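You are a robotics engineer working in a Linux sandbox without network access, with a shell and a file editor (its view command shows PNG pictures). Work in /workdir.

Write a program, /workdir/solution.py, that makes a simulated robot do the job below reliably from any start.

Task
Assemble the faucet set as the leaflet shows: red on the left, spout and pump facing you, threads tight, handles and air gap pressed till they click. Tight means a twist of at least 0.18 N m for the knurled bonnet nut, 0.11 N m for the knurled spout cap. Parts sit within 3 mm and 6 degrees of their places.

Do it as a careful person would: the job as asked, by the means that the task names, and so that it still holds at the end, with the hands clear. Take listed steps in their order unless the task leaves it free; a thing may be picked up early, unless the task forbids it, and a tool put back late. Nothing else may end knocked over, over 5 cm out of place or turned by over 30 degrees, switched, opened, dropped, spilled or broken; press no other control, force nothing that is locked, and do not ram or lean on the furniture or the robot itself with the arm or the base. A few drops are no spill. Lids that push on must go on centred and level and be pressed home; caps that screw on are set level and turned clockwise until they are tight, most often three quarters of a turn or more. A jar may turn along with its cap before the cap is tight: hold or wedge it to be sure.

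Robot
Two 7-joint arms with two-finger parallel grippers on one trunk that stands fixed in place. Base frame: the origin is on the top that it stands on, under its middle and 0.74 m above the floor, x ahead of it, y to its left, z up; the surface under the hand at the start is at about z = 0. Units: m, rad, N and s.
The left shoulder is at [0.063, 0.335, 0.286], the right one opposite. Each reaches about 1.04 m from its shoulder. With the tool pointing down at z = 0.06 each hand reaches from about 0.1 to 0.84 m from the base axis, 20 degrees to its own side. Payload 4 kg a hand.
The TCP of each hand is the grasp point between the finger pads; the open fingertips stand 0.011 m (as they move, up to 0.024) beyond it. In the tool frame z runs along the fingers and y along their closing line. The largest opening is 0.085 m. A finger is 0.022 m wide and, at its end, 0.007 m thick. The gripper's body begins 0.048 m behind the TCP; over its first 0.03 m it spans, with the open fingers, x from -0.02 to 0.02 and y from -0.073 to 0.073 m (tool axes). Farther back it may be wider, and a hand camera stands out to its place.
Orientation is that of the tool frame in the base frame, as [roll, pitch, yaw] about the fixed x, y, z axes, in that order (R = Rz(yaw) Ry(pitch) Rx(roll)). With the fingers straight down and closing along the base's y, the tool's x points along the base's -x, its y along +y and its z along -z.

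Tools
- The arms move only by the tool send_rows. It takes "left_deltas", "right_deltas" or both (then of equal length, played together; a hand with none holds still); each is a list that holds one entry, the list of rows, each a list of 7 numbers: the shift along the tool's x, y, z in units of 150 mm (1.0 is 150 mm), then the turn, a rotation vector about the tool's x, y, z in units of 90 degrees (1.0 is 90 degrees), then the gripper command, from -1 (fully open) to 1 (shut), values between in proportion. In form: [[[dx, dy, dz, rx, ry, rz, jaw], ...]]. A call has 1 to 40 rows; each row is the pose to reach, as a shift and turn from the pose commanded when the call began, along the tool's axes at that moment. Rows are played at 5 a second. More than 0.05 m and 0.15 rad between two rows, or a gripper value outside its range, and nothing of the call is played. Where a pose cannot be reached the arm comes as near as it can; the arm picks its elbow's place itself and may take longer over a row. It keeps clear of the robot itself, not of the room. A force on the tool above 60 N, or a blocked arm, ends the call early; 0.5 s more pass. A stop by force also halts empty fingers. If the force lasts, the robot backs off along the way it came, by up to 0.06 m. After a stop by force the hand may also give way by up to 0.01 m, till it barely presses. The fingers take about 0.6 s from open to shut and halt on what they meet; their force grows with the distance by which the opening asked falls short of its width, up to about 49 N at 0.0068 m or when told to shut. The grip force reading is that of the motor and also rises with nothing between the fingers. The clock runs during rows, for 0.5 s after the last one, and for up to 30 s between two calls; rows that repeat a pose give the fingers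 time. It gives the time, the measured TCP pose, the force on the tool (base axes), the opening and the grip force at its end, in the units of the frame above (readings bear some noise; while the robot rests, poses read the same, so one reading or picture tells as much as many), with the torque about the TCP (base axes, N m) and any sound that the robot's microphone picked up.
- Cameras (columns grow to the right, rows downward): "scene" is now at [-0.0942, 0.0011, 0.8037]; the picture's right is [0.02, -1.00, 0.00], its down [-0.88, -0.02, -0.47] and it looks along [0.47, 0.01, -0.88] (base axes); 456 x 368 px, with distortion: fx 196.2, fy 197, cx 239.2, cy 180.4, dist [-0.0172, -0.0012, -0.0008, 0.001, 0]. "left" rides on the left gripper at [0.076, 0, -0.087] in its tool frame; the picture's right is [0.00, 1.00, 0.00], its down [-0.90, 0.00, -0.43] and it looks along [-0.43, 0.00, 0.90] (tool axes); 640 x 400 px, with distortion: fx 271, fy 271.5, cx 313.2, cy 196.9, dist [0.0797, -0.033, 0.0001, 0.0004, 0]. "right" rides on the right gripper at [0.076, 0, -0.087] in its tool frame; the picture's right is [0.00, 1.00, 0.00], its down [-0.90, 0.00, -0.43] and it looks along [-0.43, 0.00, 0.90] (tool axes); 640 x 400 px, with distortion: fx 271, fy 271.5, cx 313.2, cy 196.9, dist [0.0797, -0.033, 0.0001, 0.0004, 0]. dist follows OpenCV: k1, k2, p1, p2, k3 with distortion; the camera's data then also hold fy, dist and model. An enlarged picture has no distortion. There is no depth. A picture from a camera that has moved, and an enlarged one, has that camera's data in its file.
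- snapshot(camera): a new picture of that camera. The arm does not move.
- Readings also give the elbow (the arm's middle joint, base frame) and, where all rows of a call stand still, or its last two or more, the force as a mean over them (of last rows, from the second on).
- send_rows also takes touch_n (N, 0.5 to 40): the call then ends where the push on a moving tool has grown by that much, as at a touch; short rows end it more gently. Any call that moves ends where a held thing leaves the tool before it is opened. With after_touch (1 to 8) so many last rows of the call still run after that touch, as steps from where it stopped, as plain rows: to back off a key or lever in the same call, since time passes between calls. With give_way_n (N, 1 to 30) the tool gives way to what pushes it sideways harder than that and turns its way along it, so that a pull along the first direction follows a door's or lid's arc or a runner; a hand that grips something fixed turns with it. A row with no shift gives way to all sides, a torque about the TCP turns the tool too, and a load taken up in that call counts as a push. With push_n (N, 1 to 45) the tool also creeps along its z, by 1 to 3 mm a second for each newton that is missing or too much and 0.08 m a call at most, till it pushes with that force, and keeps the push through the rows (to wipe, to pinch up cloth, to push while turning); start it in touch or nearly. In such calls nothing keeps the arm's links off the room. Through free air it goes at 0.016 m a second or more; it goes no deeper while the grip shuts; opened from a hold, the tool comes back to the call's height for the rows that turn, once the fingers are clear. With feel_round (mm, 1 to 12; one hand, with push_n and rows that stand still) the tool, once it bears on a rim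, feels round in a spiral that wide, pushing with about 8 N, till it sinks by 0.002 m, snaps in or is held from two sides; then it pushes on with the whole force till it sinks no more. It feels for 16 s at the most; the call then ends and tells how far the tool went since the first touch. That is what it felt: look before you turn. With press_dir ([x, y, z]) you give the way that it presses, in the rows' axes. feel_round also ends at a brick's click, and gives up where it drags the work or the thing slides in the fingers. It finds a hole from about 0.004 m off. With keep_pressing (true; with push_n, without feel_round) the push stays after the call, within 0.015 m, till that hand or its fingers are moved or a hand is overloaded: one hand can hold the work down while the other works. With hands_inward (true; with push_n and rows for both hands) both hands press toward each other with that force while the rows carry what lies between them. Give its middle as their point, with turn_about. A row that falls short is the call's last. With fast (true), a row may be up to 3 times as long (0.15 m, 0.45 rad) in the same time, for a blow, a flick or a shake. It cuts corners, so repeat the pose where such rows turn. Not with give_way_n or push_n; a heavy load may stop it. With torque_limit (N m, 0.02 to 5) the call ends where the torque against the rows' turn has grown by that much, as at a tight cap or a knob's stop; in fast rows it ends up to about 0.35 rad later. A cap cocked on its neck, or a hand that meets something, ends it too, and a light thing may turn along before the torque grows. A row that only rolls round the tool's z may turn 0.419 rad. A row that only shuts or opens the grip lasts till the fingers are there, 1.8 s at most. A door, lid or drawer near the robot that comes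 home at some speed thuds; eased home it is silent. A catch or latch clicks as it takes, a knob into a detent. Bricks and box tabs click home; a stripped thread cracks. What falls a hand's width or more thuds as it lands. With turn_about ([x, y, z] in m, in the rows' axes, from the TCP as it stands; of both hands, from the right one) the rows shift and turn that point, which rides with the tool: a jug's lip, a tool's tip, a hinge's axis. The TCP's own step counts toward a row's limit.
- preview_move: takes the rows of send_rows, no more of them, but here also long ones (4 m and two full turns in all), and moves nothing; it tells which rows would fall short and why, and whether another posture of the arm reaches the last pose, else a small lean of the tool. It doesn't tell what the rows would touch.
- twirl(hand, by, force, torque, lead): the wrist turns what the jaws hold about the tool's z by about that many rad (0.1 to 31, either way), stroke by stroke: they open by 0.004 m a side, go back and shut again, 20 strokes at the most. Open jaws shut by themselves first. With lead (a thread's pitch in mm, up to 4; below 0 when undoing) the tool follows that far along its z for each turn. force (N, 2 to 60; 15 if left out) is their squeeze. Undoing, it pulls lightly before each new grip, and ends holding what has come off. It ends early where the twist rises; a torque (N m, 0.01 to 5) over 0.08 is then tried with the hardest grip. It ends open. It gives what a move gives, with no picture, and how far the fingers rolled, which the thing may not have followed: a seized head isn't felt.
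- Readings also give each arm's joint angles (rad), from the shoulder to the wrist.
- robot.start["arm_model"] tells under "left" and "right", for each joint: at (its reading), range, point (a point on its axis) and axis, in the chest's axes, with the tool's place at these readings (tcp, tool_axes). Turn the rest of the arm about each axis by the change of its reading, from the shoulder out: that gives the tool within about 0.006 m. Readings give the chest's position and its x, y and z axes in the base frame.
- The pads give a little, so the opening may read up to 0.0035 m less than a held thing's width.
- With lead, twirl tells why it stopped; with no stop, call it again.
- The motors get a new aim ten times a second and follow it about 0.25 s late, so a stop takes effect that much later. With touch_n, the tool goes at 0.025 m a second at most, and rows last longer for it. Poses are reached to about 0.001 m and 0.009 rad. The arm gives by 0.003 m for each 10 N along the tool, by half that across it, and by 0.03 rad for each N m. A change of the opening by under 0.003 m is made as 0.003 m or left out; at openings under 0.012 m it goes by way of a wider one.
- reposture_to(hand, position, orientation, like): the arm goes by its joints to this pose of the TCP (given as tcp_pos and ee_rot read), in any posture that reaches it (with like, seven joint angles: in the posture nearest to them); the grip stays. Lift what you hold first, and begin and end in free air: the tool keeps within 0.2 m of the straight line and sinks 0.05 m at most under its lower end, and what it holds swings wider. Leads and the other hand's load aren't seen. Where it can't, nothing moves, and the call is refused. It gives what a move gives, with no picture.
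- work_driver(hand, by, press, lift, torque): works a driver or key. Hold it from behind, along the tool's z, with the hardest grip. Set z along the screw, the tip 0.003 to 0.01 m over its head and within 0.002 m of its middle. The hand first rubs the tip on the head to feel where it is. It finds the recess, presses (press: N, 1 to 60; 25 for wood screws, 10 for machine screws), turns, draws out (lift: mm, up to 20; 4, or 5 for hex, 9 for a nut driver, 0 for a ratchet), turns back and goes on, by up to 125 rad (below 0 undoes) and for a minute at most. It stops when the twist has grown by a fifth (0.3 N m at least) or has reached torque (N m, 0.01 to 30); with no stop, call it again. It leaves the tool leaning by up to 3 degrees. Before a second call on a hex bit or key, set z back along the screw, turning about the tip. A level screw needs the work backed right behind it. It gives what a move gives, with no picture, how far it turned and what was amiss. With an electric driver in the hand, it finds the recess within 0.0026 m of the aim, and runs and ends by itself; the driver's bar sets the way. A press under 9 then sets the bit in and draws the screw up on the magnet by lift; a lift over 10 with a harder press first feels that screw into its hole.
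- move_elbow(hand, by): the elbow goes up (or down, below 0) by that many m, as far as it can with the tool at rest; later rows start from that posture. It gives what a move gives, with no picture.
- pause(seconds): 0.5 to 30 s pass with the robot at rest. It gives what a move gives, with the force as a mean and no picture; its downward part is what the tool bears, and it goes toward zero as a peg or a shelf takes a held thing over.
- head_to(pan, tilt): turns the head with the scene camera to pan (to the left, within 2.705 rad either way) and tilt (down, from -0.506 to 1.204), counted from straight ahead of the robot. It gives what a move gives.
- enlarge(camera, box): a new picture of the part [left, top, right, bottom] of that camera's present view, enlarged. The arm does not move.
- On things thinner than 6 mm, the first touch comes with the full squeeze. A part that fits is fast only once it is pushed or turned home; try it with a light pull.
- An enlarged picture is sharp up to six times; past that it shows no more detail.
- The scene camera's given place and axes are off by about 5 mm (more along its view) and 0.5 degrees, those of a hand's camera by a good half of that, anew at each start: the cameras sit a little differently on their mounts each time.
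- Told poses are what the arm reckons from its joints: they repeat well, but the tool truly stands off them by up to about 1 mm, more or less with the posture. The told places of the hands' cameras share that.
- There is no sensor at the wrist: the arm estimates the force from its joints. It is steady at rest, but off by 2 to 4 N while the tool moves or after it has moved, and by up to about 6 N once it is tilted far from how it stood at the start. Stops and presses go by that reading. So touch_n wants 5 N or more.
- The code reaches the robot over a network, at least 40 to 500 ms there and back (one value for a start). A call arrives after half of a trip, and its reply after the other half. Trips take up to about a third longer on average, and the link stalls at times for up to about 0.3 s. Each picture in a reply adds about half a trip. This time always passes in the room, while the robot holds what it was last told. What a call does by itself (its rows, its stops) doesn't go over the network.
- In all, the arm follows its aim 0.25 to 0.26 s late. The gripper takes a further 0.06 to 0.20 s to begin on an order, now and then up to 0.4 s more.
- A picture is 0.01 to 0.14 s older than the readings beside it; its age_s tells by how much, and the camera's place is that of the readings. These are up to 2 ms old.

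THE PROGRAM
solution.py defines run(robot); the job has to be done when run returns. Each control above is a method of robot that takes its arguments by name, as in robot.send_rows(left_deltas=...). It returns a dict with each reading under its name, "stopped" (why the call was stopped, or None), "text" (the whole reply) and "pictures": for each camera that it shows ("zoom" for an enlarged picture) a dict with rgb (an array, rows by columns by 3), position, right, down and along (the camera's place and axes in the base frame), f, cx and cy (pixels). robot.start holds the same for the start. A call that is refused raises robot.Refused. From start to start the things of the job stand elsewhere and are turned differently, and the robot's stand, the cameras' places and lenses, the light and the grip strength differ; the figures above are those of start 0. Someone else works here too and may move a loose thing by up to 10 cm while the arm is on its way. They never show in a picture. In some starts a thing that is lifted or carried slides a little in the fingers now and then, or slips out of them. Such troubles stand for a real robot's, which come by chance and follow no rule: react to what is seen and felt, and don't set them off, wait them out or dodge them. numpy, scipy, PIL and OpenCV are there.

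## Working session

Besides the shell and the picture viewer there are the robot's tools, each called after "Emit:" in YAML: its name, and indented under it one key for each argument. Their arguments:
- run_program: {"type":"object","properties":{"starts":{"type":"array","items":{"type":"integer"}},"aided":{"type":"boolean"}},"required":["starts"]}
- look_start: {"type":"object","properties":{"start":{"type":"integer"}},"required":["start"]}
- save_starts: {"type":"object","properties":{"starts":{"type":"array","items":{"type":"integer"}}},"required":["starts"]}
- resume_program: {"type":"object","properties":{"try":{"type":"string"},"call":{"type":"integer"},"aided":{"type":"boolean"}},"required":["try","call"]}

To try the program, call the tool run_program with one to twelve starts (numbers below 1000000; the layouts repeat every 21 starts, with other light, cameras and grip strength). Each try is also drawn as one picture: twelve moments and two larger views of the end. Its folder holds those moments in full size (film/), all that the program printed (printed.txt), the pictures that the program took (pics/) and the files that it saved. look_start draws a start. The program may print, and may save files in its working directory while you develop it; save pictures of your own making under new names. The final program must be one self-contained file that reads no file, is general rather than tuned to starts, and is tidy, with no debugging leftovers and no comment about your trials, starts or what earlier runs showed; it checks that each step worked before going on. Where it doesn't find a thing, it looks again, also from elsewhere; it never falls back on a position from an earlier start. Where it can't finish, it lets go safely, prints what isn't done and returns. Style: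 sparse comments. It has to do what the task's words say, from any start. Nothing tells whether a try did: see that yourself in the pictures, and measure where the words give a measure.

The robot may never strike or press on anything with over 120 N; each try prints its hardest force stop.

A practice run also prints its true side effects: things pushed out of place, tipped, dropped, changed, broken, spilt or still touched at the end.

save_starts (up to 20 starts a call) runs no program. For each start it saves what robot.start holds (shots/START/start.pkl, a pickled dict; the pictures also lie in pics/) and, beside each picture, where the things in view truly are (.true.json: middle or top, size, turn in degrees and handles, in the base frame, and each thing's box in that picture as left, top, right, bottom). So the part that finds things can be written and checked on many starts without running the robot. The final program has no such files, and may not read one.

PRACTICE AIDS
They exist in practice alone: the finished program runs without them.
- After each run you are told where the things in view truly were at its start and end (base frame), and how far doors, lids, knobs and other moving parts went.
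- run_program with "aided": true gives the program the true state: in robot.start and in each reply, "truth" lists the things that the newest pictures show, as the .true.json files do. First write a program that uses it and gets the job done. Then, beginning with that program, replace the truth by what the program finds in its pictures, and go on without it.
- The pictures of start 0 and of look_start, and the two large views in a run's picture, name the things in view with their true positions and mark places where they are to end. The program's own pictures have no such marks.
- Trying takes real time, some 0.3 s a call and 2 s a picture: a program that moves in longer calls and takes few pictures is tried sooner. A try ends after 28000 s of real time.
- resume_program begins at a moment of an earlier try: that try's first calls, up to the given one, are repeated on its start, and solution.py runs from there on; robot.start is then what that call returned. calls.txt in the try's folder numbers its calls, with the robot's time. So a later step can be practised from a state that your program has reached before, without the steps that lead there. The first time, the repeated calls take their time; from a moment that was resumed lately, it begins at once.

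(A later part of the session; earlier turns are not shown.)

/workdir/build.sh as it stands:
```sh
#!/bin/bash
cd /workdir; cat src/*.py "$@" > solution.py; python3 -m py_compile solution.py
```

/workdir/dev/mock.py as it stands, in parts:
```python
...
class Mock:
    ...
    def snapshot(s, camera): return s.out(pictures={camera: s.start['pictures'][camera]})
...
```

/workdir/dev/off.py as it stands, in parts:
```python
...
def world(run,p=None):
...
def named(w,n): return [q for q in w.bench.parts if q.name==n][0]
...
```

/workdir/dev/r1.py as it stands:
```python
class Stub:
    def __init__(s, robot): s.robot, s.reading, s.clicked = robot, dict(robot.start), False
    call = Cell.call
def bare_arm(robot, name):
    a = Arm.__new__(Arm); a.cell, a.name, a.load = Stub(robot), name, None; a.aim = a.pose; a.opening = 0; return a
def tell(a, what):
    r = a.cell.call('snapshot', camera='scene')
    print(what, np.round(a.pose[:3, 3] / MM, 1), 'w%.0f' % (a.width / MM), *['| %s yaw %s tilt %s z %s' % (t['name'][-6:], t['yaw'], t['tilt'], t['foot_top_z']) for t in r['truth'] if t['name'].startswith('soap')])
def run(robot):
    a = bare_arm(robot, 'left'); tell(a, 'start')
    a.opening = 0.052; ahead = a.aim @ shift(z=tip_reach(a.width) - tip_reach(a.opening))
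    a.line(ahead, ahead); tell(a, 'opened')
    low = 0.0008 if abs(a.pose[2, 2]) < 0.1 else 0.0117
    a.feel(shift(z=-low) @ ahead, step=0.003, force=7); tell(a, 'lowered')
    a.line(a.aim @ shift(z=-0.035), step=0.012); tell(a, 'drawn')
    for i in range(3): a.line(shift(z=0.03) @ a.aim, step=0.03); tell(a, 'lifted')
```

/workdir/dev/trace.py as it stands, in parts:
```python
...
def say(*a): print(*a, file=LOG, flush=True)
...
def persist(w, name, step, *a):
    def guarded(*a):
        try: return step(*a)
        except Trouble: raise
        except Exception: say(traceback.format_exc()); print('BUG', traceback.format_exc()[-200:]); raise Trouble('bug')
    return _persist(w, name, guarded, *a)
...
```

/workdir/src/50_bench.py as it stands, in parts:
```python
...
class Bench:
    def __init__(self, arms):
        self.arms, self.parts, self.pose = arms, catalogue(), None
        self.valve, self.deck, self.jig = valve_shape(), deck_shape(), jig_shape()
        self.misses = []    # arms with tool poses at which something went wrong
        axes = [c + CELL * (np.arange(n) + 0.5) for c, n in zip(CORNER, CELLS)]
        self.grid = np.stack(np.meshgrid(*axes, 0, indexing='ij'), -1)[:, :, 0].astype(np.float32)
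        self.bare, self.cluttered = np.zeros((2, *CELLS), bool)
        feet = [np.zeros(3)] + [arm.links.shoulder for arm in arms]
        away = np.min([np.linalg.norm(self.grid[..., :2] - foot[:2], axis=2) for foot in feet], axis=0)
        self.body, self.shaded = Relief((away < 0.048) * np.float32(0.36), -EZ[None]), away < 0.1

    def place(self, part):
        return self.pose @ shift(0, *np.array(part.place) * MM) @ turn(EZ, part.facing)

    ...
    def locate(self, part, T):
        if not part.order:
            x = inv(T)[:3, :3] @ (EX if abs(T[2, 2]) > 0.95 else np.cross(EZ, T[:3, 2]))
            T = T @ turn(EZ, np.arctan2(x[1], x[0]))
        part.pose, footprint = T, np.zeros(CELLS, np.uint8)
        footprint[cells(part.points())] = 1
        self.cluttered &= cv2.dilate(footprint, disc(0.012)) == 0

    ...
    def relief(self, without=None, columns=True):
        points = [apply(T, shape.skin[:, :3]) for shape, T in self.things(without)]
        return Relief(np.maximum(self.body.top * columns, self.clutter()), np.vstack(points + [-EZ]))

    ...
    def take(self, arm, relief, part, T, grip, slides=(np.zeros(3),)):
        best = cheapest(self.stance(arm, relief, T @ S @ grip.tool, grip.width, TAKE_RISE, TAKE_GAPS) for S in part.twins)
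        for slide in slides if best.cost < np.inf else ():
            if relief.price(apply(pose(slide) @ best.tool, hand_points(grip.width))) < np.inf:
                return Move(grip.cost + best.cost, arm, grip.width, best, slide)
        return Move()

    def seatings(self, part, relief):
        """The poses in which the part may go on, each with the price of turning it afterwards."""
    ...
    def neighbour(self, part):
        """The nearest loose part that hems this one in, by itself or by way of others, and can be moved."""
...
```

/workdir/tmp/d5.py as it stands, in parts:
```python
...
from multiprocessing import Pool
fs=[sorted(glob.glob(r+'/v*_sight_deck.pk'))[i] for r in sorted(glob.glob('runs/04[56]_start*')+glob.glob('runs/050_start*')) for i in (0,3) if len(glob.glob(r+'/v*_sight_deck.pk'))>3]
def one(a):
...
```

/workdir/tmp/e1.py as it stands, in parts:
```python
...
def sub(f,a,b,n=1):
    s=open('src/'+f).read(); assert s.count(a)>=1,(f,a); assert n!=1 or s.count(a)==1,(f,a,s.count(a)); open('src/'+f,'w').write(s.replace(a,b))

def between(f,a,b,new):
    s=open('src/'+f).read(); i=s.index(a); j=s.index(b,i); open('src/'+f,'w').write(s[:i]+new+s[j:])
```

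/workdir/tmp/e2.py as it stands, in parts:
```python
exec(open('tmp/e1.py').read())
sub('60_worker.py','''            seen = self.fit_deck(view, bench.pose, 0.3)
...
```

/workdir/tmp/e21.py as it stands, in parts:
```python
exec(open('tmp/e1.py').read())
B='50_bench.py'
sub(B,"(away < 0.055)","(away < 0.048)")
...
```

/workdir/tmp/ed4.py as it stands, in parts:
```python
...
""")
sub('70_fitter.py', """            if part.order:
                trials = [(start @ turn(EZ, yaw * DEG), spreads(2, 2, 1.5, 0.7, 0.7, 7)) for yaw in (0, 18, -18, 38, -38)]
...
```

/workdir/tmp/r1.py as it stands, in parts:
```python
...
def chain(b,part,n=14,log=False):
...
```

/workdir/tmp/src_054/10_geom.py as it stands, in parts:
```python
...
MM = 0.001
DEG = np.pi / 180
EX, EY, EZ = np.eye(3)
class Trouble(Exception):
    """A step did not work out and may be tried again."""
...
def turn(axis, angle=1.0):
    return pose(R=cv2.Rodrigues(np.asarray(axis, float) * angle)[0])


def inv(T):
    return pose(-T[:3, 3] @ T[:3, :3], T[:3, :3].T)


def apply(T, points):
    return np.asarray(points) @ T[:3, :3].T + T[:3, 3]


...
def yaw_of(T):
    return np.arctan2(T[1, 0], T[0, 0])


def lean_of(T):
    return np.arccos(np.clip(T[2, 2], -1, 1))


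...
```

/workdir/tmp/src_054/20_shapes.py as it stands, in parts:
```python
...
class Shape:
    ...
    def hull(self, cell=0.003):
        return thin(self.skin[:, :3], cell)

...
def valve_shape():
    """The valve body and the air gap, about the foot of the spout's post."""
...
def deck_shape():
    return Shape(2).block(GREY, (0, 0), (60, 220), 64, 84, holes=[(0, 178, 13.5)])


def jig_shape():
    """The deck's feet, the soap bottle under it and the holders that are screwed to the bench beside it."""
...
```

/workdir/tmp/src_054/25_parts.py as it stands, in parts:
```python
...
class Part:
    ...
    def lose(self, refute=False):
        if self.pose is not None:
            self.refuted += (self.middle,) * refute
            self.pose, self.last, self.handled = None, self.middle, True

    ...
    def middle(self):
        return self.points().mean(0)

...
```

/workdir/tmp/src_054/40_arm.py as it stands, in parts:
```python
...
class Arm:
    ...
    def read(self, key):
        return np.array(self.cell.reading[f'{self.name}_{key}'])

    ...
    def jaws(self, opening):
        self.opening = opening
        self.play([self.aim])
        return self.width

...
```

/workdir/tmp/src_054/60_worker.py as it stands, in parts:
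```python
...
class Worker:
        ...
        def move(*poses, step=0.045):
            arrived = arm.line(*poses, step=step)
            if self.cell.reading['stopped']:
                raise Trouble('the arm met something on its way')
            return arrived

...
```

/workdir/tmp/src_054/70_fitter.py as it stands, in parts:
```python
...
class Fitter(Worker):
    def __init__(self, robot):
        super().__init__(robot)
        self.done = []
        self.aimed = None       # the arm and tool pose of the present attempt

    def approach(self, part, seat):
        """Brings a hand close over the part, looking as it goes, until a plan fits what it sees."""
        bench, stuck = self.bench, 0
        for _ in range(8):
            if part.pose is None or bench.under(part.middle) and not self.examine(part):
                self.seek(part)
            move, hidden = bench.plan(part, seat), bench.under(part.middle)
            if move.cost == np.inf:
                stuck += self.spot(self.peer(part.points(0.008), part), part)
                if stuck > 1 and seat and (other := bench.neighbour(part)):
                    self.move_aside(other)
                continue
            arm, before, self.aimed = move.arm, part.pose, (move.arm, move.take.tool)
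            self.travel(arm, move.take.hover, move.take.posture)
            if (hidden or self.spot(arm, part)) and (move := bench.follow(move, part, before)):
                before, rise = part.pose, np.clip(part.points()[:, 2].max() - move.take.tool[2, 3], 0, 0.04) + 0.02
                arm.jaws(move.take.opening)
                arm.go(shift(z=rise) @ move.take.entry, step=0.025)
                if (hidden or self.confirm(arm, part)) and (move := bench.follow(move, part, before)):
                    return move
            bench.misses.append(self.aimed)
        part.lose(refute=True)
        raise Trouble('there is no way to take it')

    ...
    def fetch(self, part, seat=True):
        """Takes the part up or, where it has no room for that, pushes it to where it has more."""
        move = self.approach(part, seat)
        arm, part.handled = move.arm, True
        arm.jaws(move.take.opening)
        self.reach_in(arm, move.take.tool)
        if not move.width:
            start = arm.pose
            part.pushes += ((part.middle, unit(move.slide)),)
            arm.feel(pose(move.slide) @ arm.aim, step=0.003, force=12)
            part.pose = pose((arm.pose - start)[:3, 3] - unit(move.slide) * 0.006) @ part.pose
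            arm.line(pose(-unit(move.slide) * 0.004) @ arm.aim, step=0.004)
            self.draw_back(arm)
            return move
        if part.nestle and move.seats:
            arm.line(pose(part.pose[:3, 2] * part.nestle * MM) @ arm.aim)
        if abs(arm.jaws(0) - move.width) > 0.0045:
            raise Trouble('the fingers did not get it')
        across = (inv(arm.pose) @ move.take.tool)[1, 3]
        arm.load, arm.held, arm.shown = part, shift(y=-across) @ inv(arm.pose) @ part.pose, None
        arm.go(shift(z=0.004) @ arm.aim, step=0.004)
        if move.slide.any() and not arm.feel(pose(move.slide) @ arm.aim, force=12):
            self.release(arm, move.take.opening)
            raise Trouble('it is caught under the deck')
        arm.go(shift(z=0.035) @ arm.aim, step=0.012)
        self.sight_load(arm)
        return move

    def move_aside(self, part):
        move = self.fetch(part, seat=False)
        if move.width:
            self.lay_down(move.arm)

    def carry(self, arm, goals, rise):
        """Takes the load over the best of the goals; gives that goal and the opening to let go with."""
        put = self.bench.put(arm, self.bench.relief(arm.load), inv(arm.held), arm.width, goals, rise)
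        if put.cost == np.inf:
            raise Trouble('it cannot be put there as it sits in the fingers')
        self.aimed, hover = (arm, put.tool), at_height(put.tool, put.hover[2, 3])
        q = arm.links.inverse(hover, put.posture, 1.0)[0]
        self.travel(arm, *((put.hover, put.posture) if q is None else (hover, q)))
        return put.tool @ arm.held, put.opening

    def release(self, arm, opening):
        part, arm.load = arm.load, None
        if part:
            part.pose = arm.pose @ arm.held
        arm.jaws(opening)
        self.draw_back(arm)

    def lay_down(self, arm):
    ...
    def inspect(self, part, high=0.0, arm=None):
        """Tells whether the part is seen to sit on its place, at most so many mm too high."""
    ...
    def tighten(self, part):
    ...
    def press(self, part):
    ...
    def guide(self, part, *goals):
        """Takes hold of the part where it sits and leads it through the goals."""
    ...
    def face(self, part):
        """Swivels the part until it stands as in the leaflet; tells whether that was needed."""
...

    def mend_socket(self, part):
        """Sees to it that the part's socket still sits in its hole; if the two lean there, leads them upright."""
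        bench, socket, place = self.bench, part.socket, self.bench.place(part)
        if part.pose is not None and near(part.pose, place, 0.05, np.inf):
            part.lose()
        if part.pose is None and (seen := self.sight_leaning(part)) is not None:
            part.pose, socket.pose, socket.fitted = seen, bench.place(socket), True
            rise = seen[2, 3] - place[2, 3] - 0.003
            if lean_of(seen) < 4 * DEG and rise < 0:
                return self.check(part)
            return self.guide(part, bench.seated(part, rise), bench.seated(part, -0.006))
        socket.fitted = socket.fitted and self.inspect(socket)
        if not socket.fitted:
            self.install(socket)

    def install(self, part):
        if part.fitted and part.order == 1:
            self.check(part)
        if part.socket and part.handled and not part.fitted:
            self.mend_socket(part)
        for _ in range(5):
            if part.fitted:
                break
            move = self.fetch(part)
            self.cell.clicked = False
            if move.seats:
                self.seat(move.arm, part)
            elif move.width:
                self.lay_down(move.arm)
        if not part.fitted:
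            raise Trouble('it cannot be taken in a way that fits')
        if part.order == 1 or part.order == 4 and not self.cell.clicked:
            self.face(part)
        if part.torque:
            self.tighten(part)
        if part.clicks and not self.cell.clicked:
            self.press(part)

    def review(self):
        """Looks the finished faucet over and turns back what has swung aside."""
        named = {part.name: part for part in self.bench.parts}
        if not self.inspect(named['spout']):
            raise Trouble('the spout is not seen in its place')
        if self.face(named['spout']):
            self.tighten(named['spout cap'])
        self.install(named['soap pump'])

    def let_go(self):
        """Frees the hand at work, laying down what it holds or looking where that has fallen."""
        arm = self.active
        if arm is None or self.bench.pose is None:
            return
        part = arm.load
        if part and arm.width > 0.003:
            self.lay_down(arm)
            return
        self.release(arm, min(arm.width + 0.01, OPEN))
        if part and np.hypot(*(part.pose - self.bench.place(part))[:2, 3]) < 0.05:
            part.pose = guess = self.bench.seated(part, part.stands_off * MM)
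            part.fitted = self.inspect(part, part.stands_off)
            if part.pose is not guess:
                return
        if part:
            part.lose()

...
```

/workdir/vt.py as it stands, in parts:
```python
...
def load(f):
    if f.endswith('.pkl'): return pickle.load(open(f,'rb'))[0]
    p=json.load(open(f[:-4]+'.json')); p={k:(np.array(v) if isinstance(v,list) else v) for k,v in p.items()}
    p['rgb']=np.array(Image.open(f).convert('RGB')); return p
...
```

```bash
cd /workdir && sort -n tmp/mc4_?.txt | sed 's/04[56]_start//; s/ lean / L/' | tr -d "'" | cut -c1-170
```

```text
0 168 hot bonnet nut [ 76. -28.  20.] L90 True [push, push, push] 23s
1 168 cold bonnet nut [-73. -86.  20.] L90 True [twist] 15s
2 168 spout [ 78. -92.  17.] L90 True [push, push, push] 11s
3 168 spout [  52. -217.   17.] L90 True [push, push] 8s
4 168 hot handle [ 67. 236.  25.] L90 True [push] 10s
5 168 soap pump [ 88. 184.  32.] L180 True [push] 5s
6 170 hot cartridge [-85.  85.  15.] L105 True [push] 17s
7 170 hot bonnet nut [ 29. 226.   8.] L180 True [hot handle:away] 34s
8 172 cold cartridge [-239. -373.   15.] L105 True [push] 17s
9 172 spout [ 85. -55.  17.] L90 False [] 17s
10 174 cold cartridge [ 66. -90.  23.] L0 False [hot handle:away, deck plate:push] 34s
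11 174 cold cartridge [ 102. -163.   15.] L105 True [twist] 20s
12 174 cold cartridge [  61. -102.   13.] L82 True [twist] 8s
13 174 cold cartridge [  62. -120.   23.] L0 False [cold handle:away, hot handle:away, deck plate:push, deck plate:push] 70s
14 174 deck plate [94. 22. 14.] L0 True [push] 2s
15 174 deck plate [98.  4. 14.] L0 True [hot handle:away, push, push] 24s
16 174 air gap cap [57. 29.  8.] L180 False [] 5s
17 176 hot bonnet nut [56. 75. 20.] L90 False [] 13s
18 176 cold bonnet nut [-59. 182.  10.] L0 False [air gap cap:away] 32s
19 176 cold handle [ 62. -98.  27.] L86 True [push] 14s
20 178 spout [  15. -255.   17.] L90 True [push, cold handle:away, push] 66s
21 178 soap pump [127. 518.  32.] L180 True [] 3s
22 178 soap pump [122. 420.  12.] L90 True [push] 9s
23 178 soap pump [ 14. 266.  32.] L180 True [push] 10s
24 180 hot cartridge [129. 436.  15.] L105 True [push] 19s
25 180 hot cartridge [152. 476.  15.] L105 True [push, push] 22s
26 180 spout [ 109. -313.   17.] L90 True [push] 3s
27 182 hot cartridge [-69. 237.  13.] L82 True [push] 5s
28 182 cold cartridge [  20. -236.   13.] L82 True [push] 3s
29 182 deck plate [68. 36. 14.] L0 True [push, push, push, push] 6s
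30 182 cold bonnet nut [  26. -369.   10.] L0 True [spout:away] 9s
31 182 air gap cap [-174.   94.    8.] L180 True [push] 13s
32 182 air gap cap [-80. -61.  17.] L90 False [] 11s
33 182 air gap cap [-169.  123.   10.] L0 False [] 6s
34 182 air gap cap [-130.   81.   17.] L90 True [twist] 12s
35 182 air gap cap [-72.  10.   8.] L180 False [] 4s
36 184 deck plate [-99.  43.  14.] L0 True [push] 3s
37 184 spout [ 100. -296.   17.] L90 True [cold handle:away] 29s
38 184 spout [ 68. -70.  17.] L90 True [push, cold handle:away, push] 55s
39 184 pump collar [ 81. 167.  20.] L69 True [twist] 11s
40 186 cold cartridge [ -89. -278.   15.] L105 True [push] 18s
41 186 hot bonnet nut [100.  -8.  10.] L0 False [] 3s
42 186 air gap cap [ 66. -87.  17.] L90 False [] 12s
43 186 air gap cap [ 89. -85.  10.] L0 False [] 3s
44 188 hot cartridge [ 66. 213.  15.] L105 True [hot handle:away, push] 50s
45 188 hot cartridge [126. 497.  15.] L105 True [push] 30s
46 188 spout cap [-63. -92.  18.] L90 True [twist] 20s
47 188 air gap cap [-57. 193.  17.] L90 True [twist] 25s
48 169 hot cartridge [ 48. 234.  13.] L82 True [push, push] 6s
49 169 cold cartridge [ -87. -216.   15.] L105 True [push, push] 41s
50 169 spout [-58. -59.  17.] L90 True [push] 11s
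51 171 hot cartridge [-112.  175.   15.] L105 True [push] 17s
52 171 spout [  84. -308.   17.] L90 True [push] 8s
53 171 spout cap [-64. -38.  18.] L90 False [] 14s
54 173 cold cartridge [ -59. -112.   23.] L0 False [deck plate:away, air gap cover:away] 54s
55 173 deck plate [-104.  -36.   14.] L0 True [push] 4s
56 173 spout [ 125. -256.   17.] L90 True [cold handle:away] 46s
57 173 spout [-56. -22.  17.] L90 True [push, push, push, push] 35s
58 173 air gap cap [-89. -38.  17.] L90 False [] 9s
59 173 air gap cap [-81.  43.  17.] L90 False [] 12s
60 175 spout [ 61. -52.  17.] L90 True [push, push, push, push, push] 45s
61 175 air gap cap [-252.   11.   10.] L0 False [] 6s
62 177 cold cartridge [ 103. -248.   15.] L105 True [push] 23s
63 177 air gap cap [-70.  45.  17.] L90 False [] 13s
64 177 air gap cap [-75.   6.  10.] L0 False [] 5s
65 179 hot cartridge [-31. 436.  15.] L105 True [twist] 23s
66 179 cold cartridge [  66. -113.   23.] L0 True [] 1s
67 179 spout [ 75. -65.  17.] L90 True [push] 7s
68 179 pump collar [  3. 248.  20.] L90 True [push] 15s
69 181 cold cartridge [-56. -88.  23.] L0 False [deck plate:away] 19s
70 181 cold cartridge [ 58. -81.  13.] L82 True [cold handle:away, twist] 77s
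71 181 deck plate [-86.  76.  14.] L0 True [push] 7s
72 183 cold cartridge [-60. -95.  15.] L105 False [] 12s
73 183 cold bonnet nut [  52. -259.   10.] L0 True [air gap cover:away] 42s
74 183 cold bonnet nut [  46. -241.    8.] L180 True [air gap cover:away, cold handle:away] 50s
75 183 spout [ -58. -111.   17.] L90 False [] 30s
76 183 spout cap [-63. -58.  18.] L90 False [] 13s
77 183 air gap cap [-57.  46.   8.] L180 False [] 6s
78 183 air gap cap [-75. -56.  10.] L0 False [] 4s
79 185 cold cartridge [  63. -248.   15.] L105 True [push] 24s
80 185 spout [ 86. -94.  17.] L90 True [push, push, push, push, push] 15s
81 185 air gap cap [-56. -11.  10.] L0 False [] 6s
82 187 cold cartridge [ 56. -35.  13.] L82 False [pump collar:away] 67s
83 187 deck plate [-100.   22.   14.] L0 True [push] 5s
84 187 hot bonnet nut [ 89. 199.  10.] L0 True [] 9s
85 187 spout [ 62. -47.  17.] L90 True [push, push, push] 18s
86 187 air gap cap [-63.  66.  10.] L0 False [] 4s
87 187 pump collar [82. 76. 20.] L69 True [push, push, push] 27s
```

```bash
cd /workdir && cat > tmp/mc5.py <<'EOF'
exec(open('tmp/mc1.py').read())
half=int(sys.argv[1]); cases=[c for h in (0,1) for c in pickle.load(open('tmp/mc3_%d.pk'%h,'rb'))]
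S=functools.cache(states); pick=list(map(int,sys.argv[2:])) or range(len(cases))
for i in pick[half::2]:
    run,job,T=cases[i]
    w=world(run,S(run)[job]); part=named(w,job); b=w.bench; b.locate(part,T); part.handled=True; t=time.time(); at=(apply(inv(b.pose),part.middle)/MM).round()
    sp=named(w,'spout'); goals=[G for price,G in b.seatings(sp,b.relief(sp))]
    G=max(goals,key=lambda G:np.linalg.norm(apply(G,sp.shape.hull(0.01))[:,:2]-part.middle[:2],axis=1).mean()); sp.pose=G
    print(i,run,job,at,'lean %.0f'%(lean_of(T)/DEG),'swing %.0f'%(yaw_of(inv(b.place(sp))@G)/DEG),*chain(b,part,8),'%.0fs'%(time.time()-t),flush=True)
EOF
for h in 0 1; do OMP_NUM_THREADS=1 timeout 570 python3 tmp/mc5.py $h 32 33 35 53 58 59 61 63 64 76 77 78 81 86 > tmp/o$h.txt 2>&1 & done; wait; sort -n tmp/o[01].txt
```

```text
32 046_start182 air gap cap [-80. -61.  17.] lean 90 swing -60 True ['push'] 20s
33 046_start182 air gap cap [-169.  123.   10.] lean 0 swing 60 True [] 1s
35 046_start182 air gap cap [-72.  10.   8.] lean 180 swing 60 True [] 12s
53 045_start171 spout cap [-64. -38.  18.] lean 90 swing -60 True ['twist'] 6s
58 045_start173 air gap cap [-89. -38.  17.] lean 90 swing -60 True [] 7s
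59 045_start173 air gap cap [-81.  43.  17.] lean 90 swing 60 True [] 9s
61 045_start175 air gap cap [-252.   11.   10.] lean 0 swing 60 True [] 1s
63 045_start177 air gap cap [-70.  45.  17.] lean 90 swing 60 True [] 1s
64 045_start177 air gap cap [-75.   6.  10.] lean 0 swing 60 True [] 1s
76 046_start183 spout cap [-63. -58.  18.] lean 90 swing -60 True ['twist'] 14s
77 046_start183 air gap cap [-57.  46.   8.] lean 180 swing 60 True [] 7s
78 046_start183 air gap cap [-75. -56.  10.] lean 0 swing -60 True [] 1s
81 046_start185 air gap cap [-56. -11.  10.] lean 0 swing -60 True [] 9s
86 046_start187 air gap cap [-63.  66.  10.] lean 0 swing 60 True [] 1s
```

```bash
cd /workdir && python3 - <<'EOF'
exec(open('tmp/e1.py').read())
sub('50_bench.py','''        self.valve, self.deck, self.jig = valve_shape(), deck_shape(), jig_shape()
''','''        self.named = {part.name: part for part in self.parts}
        self.valve, self.deck, self.jig = valve_shape(), deck_shape(), jig_shape()
''')
sub('70_fitter.py','''        self.aimed = None       # the arm and tool pose of the present attempt
''','''        self.aimed = None       # the arm and tool pose of the present attempt
        self.swung = False      # the spout has been turned under its cap
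''')
sub('70_fitter.py','''                if stuck > 1 and seat and (other := bench.neighbour(part)):
                    self.move_aside(other)
''','''                if stuck > 1 and seat:
                    self.make_room(part)
''')
sub('70_fitter.py','''        """Takes the part up or, where it has no room for that, pushes it to where it has more."""''','''        """Takes the part up or, where it has no room for that, pushes or turns it to where it has more."""''')
sub('70_fitter.py','''        if part.nestle and move.seats:''','''        if move.twist is not None:
            arm.jaws(0)
            part.pose = move.twist @ part.pose
            self.release(arm, move.take.opening)
            return move
        if part.nestle and move.seats:''')
between('70_fitter.py','    def move_aside(','    def carry(','''    def make_room(self, part):
        """Swings the fitted spout away from the part or, if that is no help, moves a loose neighbour aside."""
        def room(T):
            return np.linalg.norm((apply(T, np.linspace(0.05 * EX, 0.18 * EX, 8)) - part.middle)[:, :2], axis=1).min()

        spout = self.bench.named['spout']
        aside = max((self.bench.place(spout) @ turn(EZ, yaw) for yaw in (1, -1)), key=room)
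        if spout.fitted and room(spout.pose) < min(room(aside) - 0.02, 0.15):
            self.guide(spout, aside)
        elif other := self.bench.neighbour(part):
            arm = self.fetch(other, seat=False).arm
            if arm.load:
                self.lay_down(arm)

''')
sub('70_fitter.py','''    def mend_socket(''','''    def centre_spout(self):
        """Turns the spout back to the front if it stands aside; its cap is then tightened anew."""
        spout, cap = self.bench.named['spout'], self.bench.named['spout cap']
        self.swung |= spout.fitted and self.face(spout)
        if self.swung and cap.fitted:
            self.tighten(cap)
        self.swung = False

    def mend_socket(''')
sub('70_fitter.py','''            elif move.width:
                self.lay_down(move.arm)
        if not part.fitted:''','''            elif move.arm.load:
                self.lay_down(move.arm)
                self.centre_spout()
        if not part.fitted:''')
sub('70_fitter.py','''            self.press(part)

''','''            self.press(part)
        self.centre_spout()

''')
between('70_fitter.py','''        named = {part.name''','''    def let_go(''','''        if not self.inspect(self.bench.named['spout']):
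            raise Trouble('the spout is not seen in its place')
        self.centre_spout()
        self.install(self.bench.named['soap pump'])

''')
EOF
./build.sh; cat dev/trace.py | head -70; cat dev/t6.py; cat dev/drop.py; cat tmp/job.sh
```

```text
import time, pickle, sys, traceback
np.set_printoptions(precision=1, suppress=True, linewidth=200)
LOG = open('log.txt', 'w'); T0 = time.time()
def say(*a): print(*a, file=LOG, flush=True)
def extra(d):
    return ' | '.join(l[:170] for l in d['text'].split('\n') if not l.startswith(('time_s', 'left_', 'right_', 'chest', 'head pan', 'left joints', 'right joints', 'stops so far')))
_call = Cell.call
def call(s, name, **kw):
    s.n = getattr(s, 'n', 0) + 1
    d = _call(s, name, **kw); e = extra(d)
    e = e.replace('the force on the tool changed by as much as was asked', 'touch').replace("; the commanded pose now lies on the row's line, as far along as the tool got", '')
    if name == 'enlarge': s.last = d['pictures']['zoom']
    elif e and e != 'every row is in reach' and name not in ('snapshot', 'head_to') or name == 'reposture_to': say('    >', s.n, name, *[f.name for f in traceback.extract_stack()[-5:-7:-1]], e[:330])
    return d
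Cell.call = call
def truth_of(w, part, T=None, th=None):
    T = part.pose if T is None else T
    l = [t for t in th or w.cell.reading.get('truth') or [] if t['name'] == TN.get(part.name, part.name)]
    if not l or T is None: return None, ''
    c = apply(T, true_mid(part))
    t = min(l, key=lambda t: np.linalg.norm(c - t['centre']))
    return t, 'err%s lean %.0f/%s' % ((c - t['centre']) / MM, lean_of(T) / DEG, t['tilt'])
_look = Worker.look
def look(w, arm, points, *ignored):
    v = _look(w, arm, points, *ignored); c = w.cell
    why = sys._getframe(1 + (sys._getframe(1).f_code.co_name == '<listcomp>')).f_code.co_name
    n = 'v%04d_%s' % (c.n, why); p = dict(c.last)
    cv2.imwrite(n + '.jpg', p.pop('rgb')[:, :, ::-1], [cv2.IMWRITE_JPEG_QUALITY, 97, cv2.IMWRITE_JPEG_SAMPLING_FACTOR, cv2.IMWRITE_JPEG_SAMPLING_FACTOR_444])
    p.update(cam=arm.name, tool=arm.pose, width=arm.width, truth=c.reading.get('truth'), deck=w.bench.pose, eye=v.eye, wood=c.wood[arm.name], joints=[a.joints for a in w.arms],
             parts={q.name: (q.pose, q.fitted) for q in w.bench.parts}, job=getattr(w, 'job', None), load=arm.load and arm.load.name, held=arm.held, shown=arm.shown, clutter=np.packbits([w.bench.bare, w.bench.cluttered]) if why in ('spot', 'scans', 'confirm') else None, ignored=[q.name for q in ignored])
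    pickle.dump(p, open(n + '.pk', 'wb'))
    return v
Worker.look = look
def traced(cls, name, after=None):
    f = getattr(cls, name)
    def g(w, *a, **k):
        M.clear(); r = f(w, *a, **k); say(w.cell.n, 't%.0f' % w.cell.reading['time_s'], name, after(w, r, *a) if after else ''); return r
    setattr(cls, name, g)
def tilt(T): return np.arccos(-T[2, 2]) / DEG
_match = match; M = []; _agree = agreement; A = [0]
def match(*a, **k): M.append(_match(*a, **k)); return M[-1]
def agreement(*a): A[0] = _agree(*a); return A[0]
def lk(): return 'like ' + ' / '.join('%.2f %.2f %.2f w%.1f #%d' % (m.edge, m.colour, m.share, m.weight, m.trial) for m in M[:1] + M[1:][-2:])
def true_at(w, part):
    t = truth_of(w, part, w.bench.place(part))[0]
    return t and 'TRUE %s yaw %s tilt %s z %s' % ((np.array(t['centre']) - w.F) / MM, t['yaw'], t['tilt'], t['foot_top_z'])
traced(Worker, 'find_deck', lambda w, r: ((w.bench.pose[:3, 3] - w.F) / MM, round(yaw_of(w.bench.pose) / DEG, 2), round(A[0], 2)))
traced(Worker, 'find_mount', lambda w, r, a: '%s %s %s %.2f' % (a.name, a.camera[:3, 3] / MM, rotvec(a.camera) / DEG, A[0]))
_sd = Worker.sight_deck
def sight_deck(w, a):
    for d in _sd(w, a): say('deck', a.name, (np.array(d[:2]) - w.F[:2]) / MM, '%.2f %.2f' % (d[2] / DEG, A[0])); yield d
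Worker.sight_deck = sight_deck
traced(Worker, 'survey', lambda w, r: ' | '.join('%s %s' % (p.name, truth_of(w, p, None, w.cell.robot.start.get('truth'))[1][3:] if p.pose is not None else 'MISSING') for p in w.bench.parts))
traced(Worker, 'peer', lambda w, a, P, *x: '%s slant %.0f at %s' % (a.name, np.arccos(unit(apply(a.pose, a.camera[:3, 3]) - P.mean(0))[2]) / DEG, (P.mean(0) - w.F) / MM))
traced(Worker, 'confirm', lambda w, r, a, p, *x: '%s %s %s' % (r, lk(), truth_of(w, p)[1]))
traced(Worker, 'seek', lambda w, r, p, *a: '%s %s %s' % (p.name, p.pose[:3, 3] / MM, truth_of(w, p)[1]))
traced(Worker, 'sight_place', lambda w, r, a, p, *x: 'shift %s %.2f' % (((r @ w.bench.place(p))[:3, 3] - w.bench.place(p)[:3, 3] + (w.bench.pose[:3, 3] - w.F) * w.F.any()) / MM, A[0]))
traced(Fitter, 'approach', lambda w, m, p, seat: ('' if seat else 'ASIDE ' + p.name) + '%s w%.0f open %.0f tilt %.0f cost %.1f %.1f seats %s at %s slide %s' % (m.arm.name, m.width / MM, m.take.opening / MM, tilt(m.take.tool), m.cost, m.take.cost, m.seats, m.take.tool[:3, 3] / MM, m.slide / MM))
traced(Fitter, 'lay_down')
traced(Fitter, 'duck', lambda w, r, a, p: 'tilt %.0f tcp z %.0f' % (tilt(a.pose), a.pose[2, 3] / MM))
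traced(Fitter, 'peck', lambda w, r, a: r)
traced(Fitter, 'screw', lambda w, r, *a: r)
traced(Fitter, 'review')
traced(Fitter, 'reach_in', lambda w, r, a, T: 'miss %s' % ((a.pose - T)[:3, 3] / MM))
traced(Fitter, 'sink', lambda w, r, a, p, g: '%s tilt %.0f off %s F %s %s' % (r, tilt(a.pose), (p.pose - g)[:3, 3] / MM, a.read('wrist_force'), true_at(w, p)))
_insp = Fitter.inspect
def inspect(w, p, *x):
    M.clear(); r = None
    try: r = _insp(w, p, *x); return r
    finally:
class Late(BaseException): pass
_c2 = Cell.call
def _timed(s, name, **kw):
    if s.reading['time_s'] > 4500: raise Late()
    return _c2(s, name, **kw)
Cell.call = _timed
def run(robot):
    w = begin(robot)
    try: w.work()
    except Late: print('LATE')
    except Exception: say(traceback.format_exc()); print(traceback.format_exc()[-300:])
    finally: print('real %.0f sim %.0f' % (time.time() - T0, w.cell.reading['time_s']), [p.name for p in w.bench.parts if not p.fitted])
# practice only: lets go of parts in mid-carry, to try the recovery
RNG = [None]; LEFT = {}; DROP = 0.75
_acall2 = Arm.call
def acall2(a, name, aim=None, **k):
    key = a.name + '_deltas'
    if RNG[0] is None: RNG[0] = np.random.default_rng(int(abs(a.cell.robot.start['left_tcp_pos'][0] * 1e4 + a.cell.robot.start['right_tcp_pos'][1] * 1e6)) + SALT)
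    if a.load and name == 'send_rows' and set(k) == {key}:
        n = LEFT.setdefault(a.load.name, int(RNG[0].integers(3, 46)) if RNG[0].random() < DROP else 10 ** 6)
        rows = k[key][0]
        if n < len(rows):
            LEFT[a.load.name] = 10 ** 6; jaw = float(max(1 - 2 * (a.width + 0.014) / OPEN, -1))
            rows = (rows + rows[-1:] * 2)[:min(n + 3, 40)]; rows = rows[:n] + [r[:6] + [jaw] for r in rows[n:]]
            part, a.load = a.load, None
            _acall2(a, name, None, **{key: [rows]}); a.jaws(0); a.load = part
            say('DROP', a.cell.n, part.name, 'from', apply(inv(W[0].bench.pose), (a.pose @ a.held)[:3, 3]) / MM)
            raise Lost('it slipped out of the fingers')
        LEFT[a.load.name] = n - len(rows)
    return _acall2(a, name, aim, **k)
Arm.call = acall2
W = [None]; _seek = Worker.seek
def landed(w, part):
    l = [t for t in w.cell.call('snapshot', camera='scene').get('truth') or [] if t['name'] == TN.get(part.name, part.name)]
    return [((np.array(t['centre']) - w.F) / MM, t['tilt']) for t in l]
class Skip(BaseException): pass
def seek(w, part, *a):
    try: _seek(w, part, *a)
    except Trouble: say('UNSEEN', w.cell.n, part.name, landed(w, part)); raise Skip()
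Worker.seek = seek
def run(robot):
    w = W[0] = begin(robot); bad = []
    try:
        w.persist('start', w.clear_hands); w.persist('survey', w.survey)
        for part in w.bench.parts:
            try: w.persist(part.name, w.install, part)
            except (Trouble, Skip):
                bad.append(part.name); say('GAVEUP', w.cell.n, part.name, landed(w, part))
                with contextlib.suppress(Trouble, Skip): w.let_go()
                if part.pose is not None: part.fitted = True
                if len(bad) == 3: break
        else: w.persist('last look', w.review)
        w.persist('end', w.clear_hands)
    except (Exception, Skip): say(traceback.format_exc()); print(traceback.format_exc()[-200:])
    finally: print('real %.0f sim %.0f' % (time.time() - T0, w.cell.reading['time_s']), bad)
SALT = 0
#!/bin/bash
# job.sh run 'job name' lines [width] : compact log from the first start of that job
awk -v j="===== $2 real" 'index($0,j)==1{f=1} f' runs/$1/log.txt | sed -E 's/ t[0-9]+ / /; s/; the commanded pose.*//; s/ +/ /g; s/\[ /[/g' | grep -vE "preview_move|${5:-sight_place|confirm True}" | cut -c1-${4:-165} | head -$3
```

```bash
cd /workdir && sed -n 70,140p dev/trace.py; sed -n 108,122p runs/055_start237/calls.txt | tr '\n' ';'; grep -n "=====" runs/045_start177/log.txt | tr '\n' ';'; python3 -c "
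import glob,pickle
for f in sorted(glob.glob('runs/045_start177/v*_spot.pk')): print(f[-14:],pickle.load(open(f,'rb'))['job'],end='; ')"
```

```text
    finally:
        if M: off = inv(w.bench.place(p)) @ M[-1].pose; say(w.cell.n, 'inspect', r, lk(), 'off', off[:3, 3] / MM, 'lean %.1f yaw %.1f' % (lean_of(off) / DEG, yaw_of(off) / DEG), true_at(w, p))
Fitter.inspect = inspect
_sl = Worker.sight_load
def sight_load(w, a):
    h = a.held; M.clear()
    try: _sl(w, a)
    finally:
        D = a.held @ inv(h); c = apply(h, a.load.shape.hull().mean(0))
        say(w.cell.n, 'load w%.1f moved %s %s ' % (a.width / MM, (apply(D, c) - c) / MM, rotvec(D) / DEG), lk(), truth_of(w, a.load)[1])
Worker.sight_load = sight_load
_acall = Arm.call
def acall(a, name, aim=None, **k):
    before = a.pose
    try: return _acall(a, name, aim, **k)
    finally:
        if name == 'twirl' or 'push_n' in k or ('touch_n' in k and sys._getframe(4).f_code.co_name in ('sink', 'press')):
            say('   ', 'twirl' if name == 'twirl' else 'push' if 'push_n' in k else 'feel', 'went', (a.pose - before)[:3, 3] / MM, 'tip %.1f' % ((a.pose[2, 3] - tip_reach(max(a.width, 0))) / MM),
                'foot %.1f' % ((a.pose @ a.held)[2, 3] / MM) if a.load else '', 'F', a.read('wrist_force'), a.read('wrist_torque') * 100)
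Arm.call = acall
_inst = Fitter.install
def install(w, part):
    w.job = part.name; say('=====', part.name, 'real %.0f' % (time.time() - T0))
    try: _inst(w, part)
    except Trouble as e: say('!!!!!', w.cell.n, part.name, e); raise
Fitter.install = install
def begin(robot):
    w = Fitter(robot); w.F = np.zeros(3)
    if robot.start.get('truth'): w.F = true_parts([], robot.start['truth'])[:3, 3]
    return w

_persist = Fitter.persist
def persist(w, name, step, *a):
    def guarded(*a):
        try: return step(*a)
        except Trouble: raise
        except Exception: say(traceback.format_exc()); print('BUG', traceback.format_exc()[-200:]); raise Trouble('bug')
    return _persist(w, name, guarded, *a)
Fitter.persist = persist

traced(Worker, 'sight_perched', lambda w, r, p: '%s %s %s' % (r, lk(), truth_of(w, p)[1]))
traced(Worker, 'sight_leaning', lambda w, r, p: 'None' if r is None else truth_of(w, p, r)[1])
traced(Fitter, 'guide', lambda w, r, p, *g: truth_of(w, p)[1])
108 257.1 s send_rows;109 257.8 s preview_move;110 259.2 s send_rows;111 260.5 s send_rows;112 262.0 s send_rows;113 263.5 s send_rows;114 264.1 s preview_move;115 267.3 s send_rows;116 267.7 s enlarge;117 275.0 s send_rows;118 275.6 s preview_move;119 282.9 s send_rows;120 284.2 s send_rows;121 284.8 s preview_move;122 291.9 s send_rows;10:===== hot cartridge real 369;26:===== cold cartridge real 449;42:===== deck plate real 514;61:===== hot bonnet nut real 606;84:===== cold bonnet nut real 767;107:===== spout real 929;124:===== spout cap real 1002;153:===== hot handle real 1149;174:===== cold handle real 1225;195:===== air gap cap real 1311;216:===== pump collar real 1388;232:===== air gap cover real 1443;253:===== soap pump real 1516;270:===== soap pump real 1595;/v0069_spot.pk hot cartridge; /v0101_spot.pk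 cold cartridge; /v0132_spot.pk deck plate; /v0170_spot.pk hot bonnet nut; /v0210_spot.pk cold bonnet nut; /v0253_spot.pk spout; /v0290_spot.pk spout cap; /v0335_spot.pk hot handle; /v0377_spot.pk cold handle; /v0419_spot.pk air gap cap; /v0459_spot.pk pump collar; /v0488_spot.pk air gap cover; /v0527_spot.pk soap pump; 
```

```bash
cd /workdir && python3 - <<'EOF'
import pickle,numpy as np
s=pickle.load(open('shots/6/start.pkl','rb'))
L=lambda x: {k:L(v) for k,v in x.items()} if isinstance(x,dict) else np.asarray(x).tolist()
open('dev/t9.py','w').write('''
MODEL = %r
def run(robot):
    class R:
        Refused = robot.Refused
        start = dict(robot.start, arm_model=MODEL, pictures={c: robot.snapshot(camera=c)['pictures'][c] for c in ('scene', 'left', 'right')})
        def __getattr__(s, k): return getattr(robot, k)
    w = Fitter(R()); w.F = np.array([0.365, 0.05, 0]); b = w.bench; hot, cold = b.parts[:2]
    try:
        w.persist('start', w.clear_hands); w.persist('survey', w.survey)
        hot.pose, hot.fitted = b.place(hot), True
        cold.lose(); cold.handled, cold.last = True, np.array([0.457, -0.1, 0.05])
        for part in b.parts[1:3]: w.persist(part.name, w.install, part)
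        w.persist('end', w.clear_hands)
    except Exception: say(traceback.format_exc()); print(traceback.format_exc()[-300:])
''' % L(s['arm_model']))
EOF
./build.sh dev/truth.py dev/trace.py dev/t9.py
```

```text
(no output)
```

Emit:
resume_program:
  try: "055_start237"
  call: 119
  aided: true

```text
start 237: the program ran to its end; ended at 1561 s after 678 calls; force stops 0; side effects: none; picture: runs/056_start237/film.png
truly, at the start (base frame, m): hot cartridge middle [0.29, 0.447, 0.032], turned 19.0 degrees; cold cartridge middle [0.457, -0.101, 0.032], turned 113.0 degrees; deck plate middle [0.456, 0.103, 0.01], turned -88.0 degrees; swivel spout middle [0.436, -0.335, 0.056], turned -90.0 degrees; soap pump collar middle [0.202, 0.206, 0.018], turned 27.0 degrees; soap pump middle [0.505, 0.487, 0.009], turned 64.0 degrees; knurled bonnet nut middle [0.197, 0.282, 0.009], turned -115.0 degrees; hot faucet handle middle [0.472, 0.317, 0.034], turned 90.0 degrees; knurled bonnet nut middle [0.275, -0.405, 0.009], turned -114.0 degrees; cold faucet handle middle [0.435, -0.218, 0.034], turned 106.0 degrees; knurled spout cap middle [0.178, -0.391, 0.012], turned -168.0 degrees; air gap cap middle [0.396, 0.555, 0.009], turned -21.0 degrees; air gap cover middle [0.239, -0.289, 0.023], turned 123.0 degrees; leaflet middle [0.607, -0.004, 0.133], turned -91.0 degrees
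truly, at the end (base frame, m): hot cartridge middle [0.365, 0.15, 0.126], turned -41.0 degrees; cold cartridge middle [0.036, -0.062, 0.014], turned 121.0 degrees; deck plate middle [0.454, 0.258, 0.01], turned -90.0 degrees; swivel spout middle [0.436, -0.335, 0.056], turned -90.0 degrees; soap pump collar middle [0.202, 0.206, 0.018], turned 27.0 degrees; soap pump middle [0.505, 0.487, 0.009], turned 64.0 degrees; knurled bonnet nut middle [0.197, 0.282, 0.009], turned -115.0 degrees; hot faucet handle middle [0.624, 0.334, 0.034], turned 0.0 degrees; knurled bonnet nut middle [0.275, -0.405, 0.009], turned -114.0 degrees; cold faucet handle middle [0.658, -0.394, 0.034], turned 180.0 degrees; knurled spout cap middle [0.178, -0.391, 0.012], turned -168.0 degrees; air gap cap middle [0.396, 0.555, 0.009], turned -21.0 degrees; air gap cover middle [0.239, -0.289, 0.023], turned 123.0 degrees
cold cartridge: it cannot be taken in a way that fits
cold cartridge: it slipped out of the fingers
cold cartridge: the arm did not get there
cold cartridge: it slipped out of the fingers
cold cartridge: the arm did not get there
cold cartridge: the arm did not get there
cold cartridge: the arm did not get there
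cold cartridge: the arm did not get there
cold cartridge: it slipped out of the fingers
, part)
                              ~~~~~~~~~^^^^^^^^^^^^^^^^^^^^^^^^^^^^
  File "solution.py", line 2476, in persist
    return _persist(w, name, guarded, *a)
  File "solution.py", line 2323, in persist
    raise Trouble(f'gave up on the {name}')
<run_path>.Trouble: gave up on the cold cartridge
```

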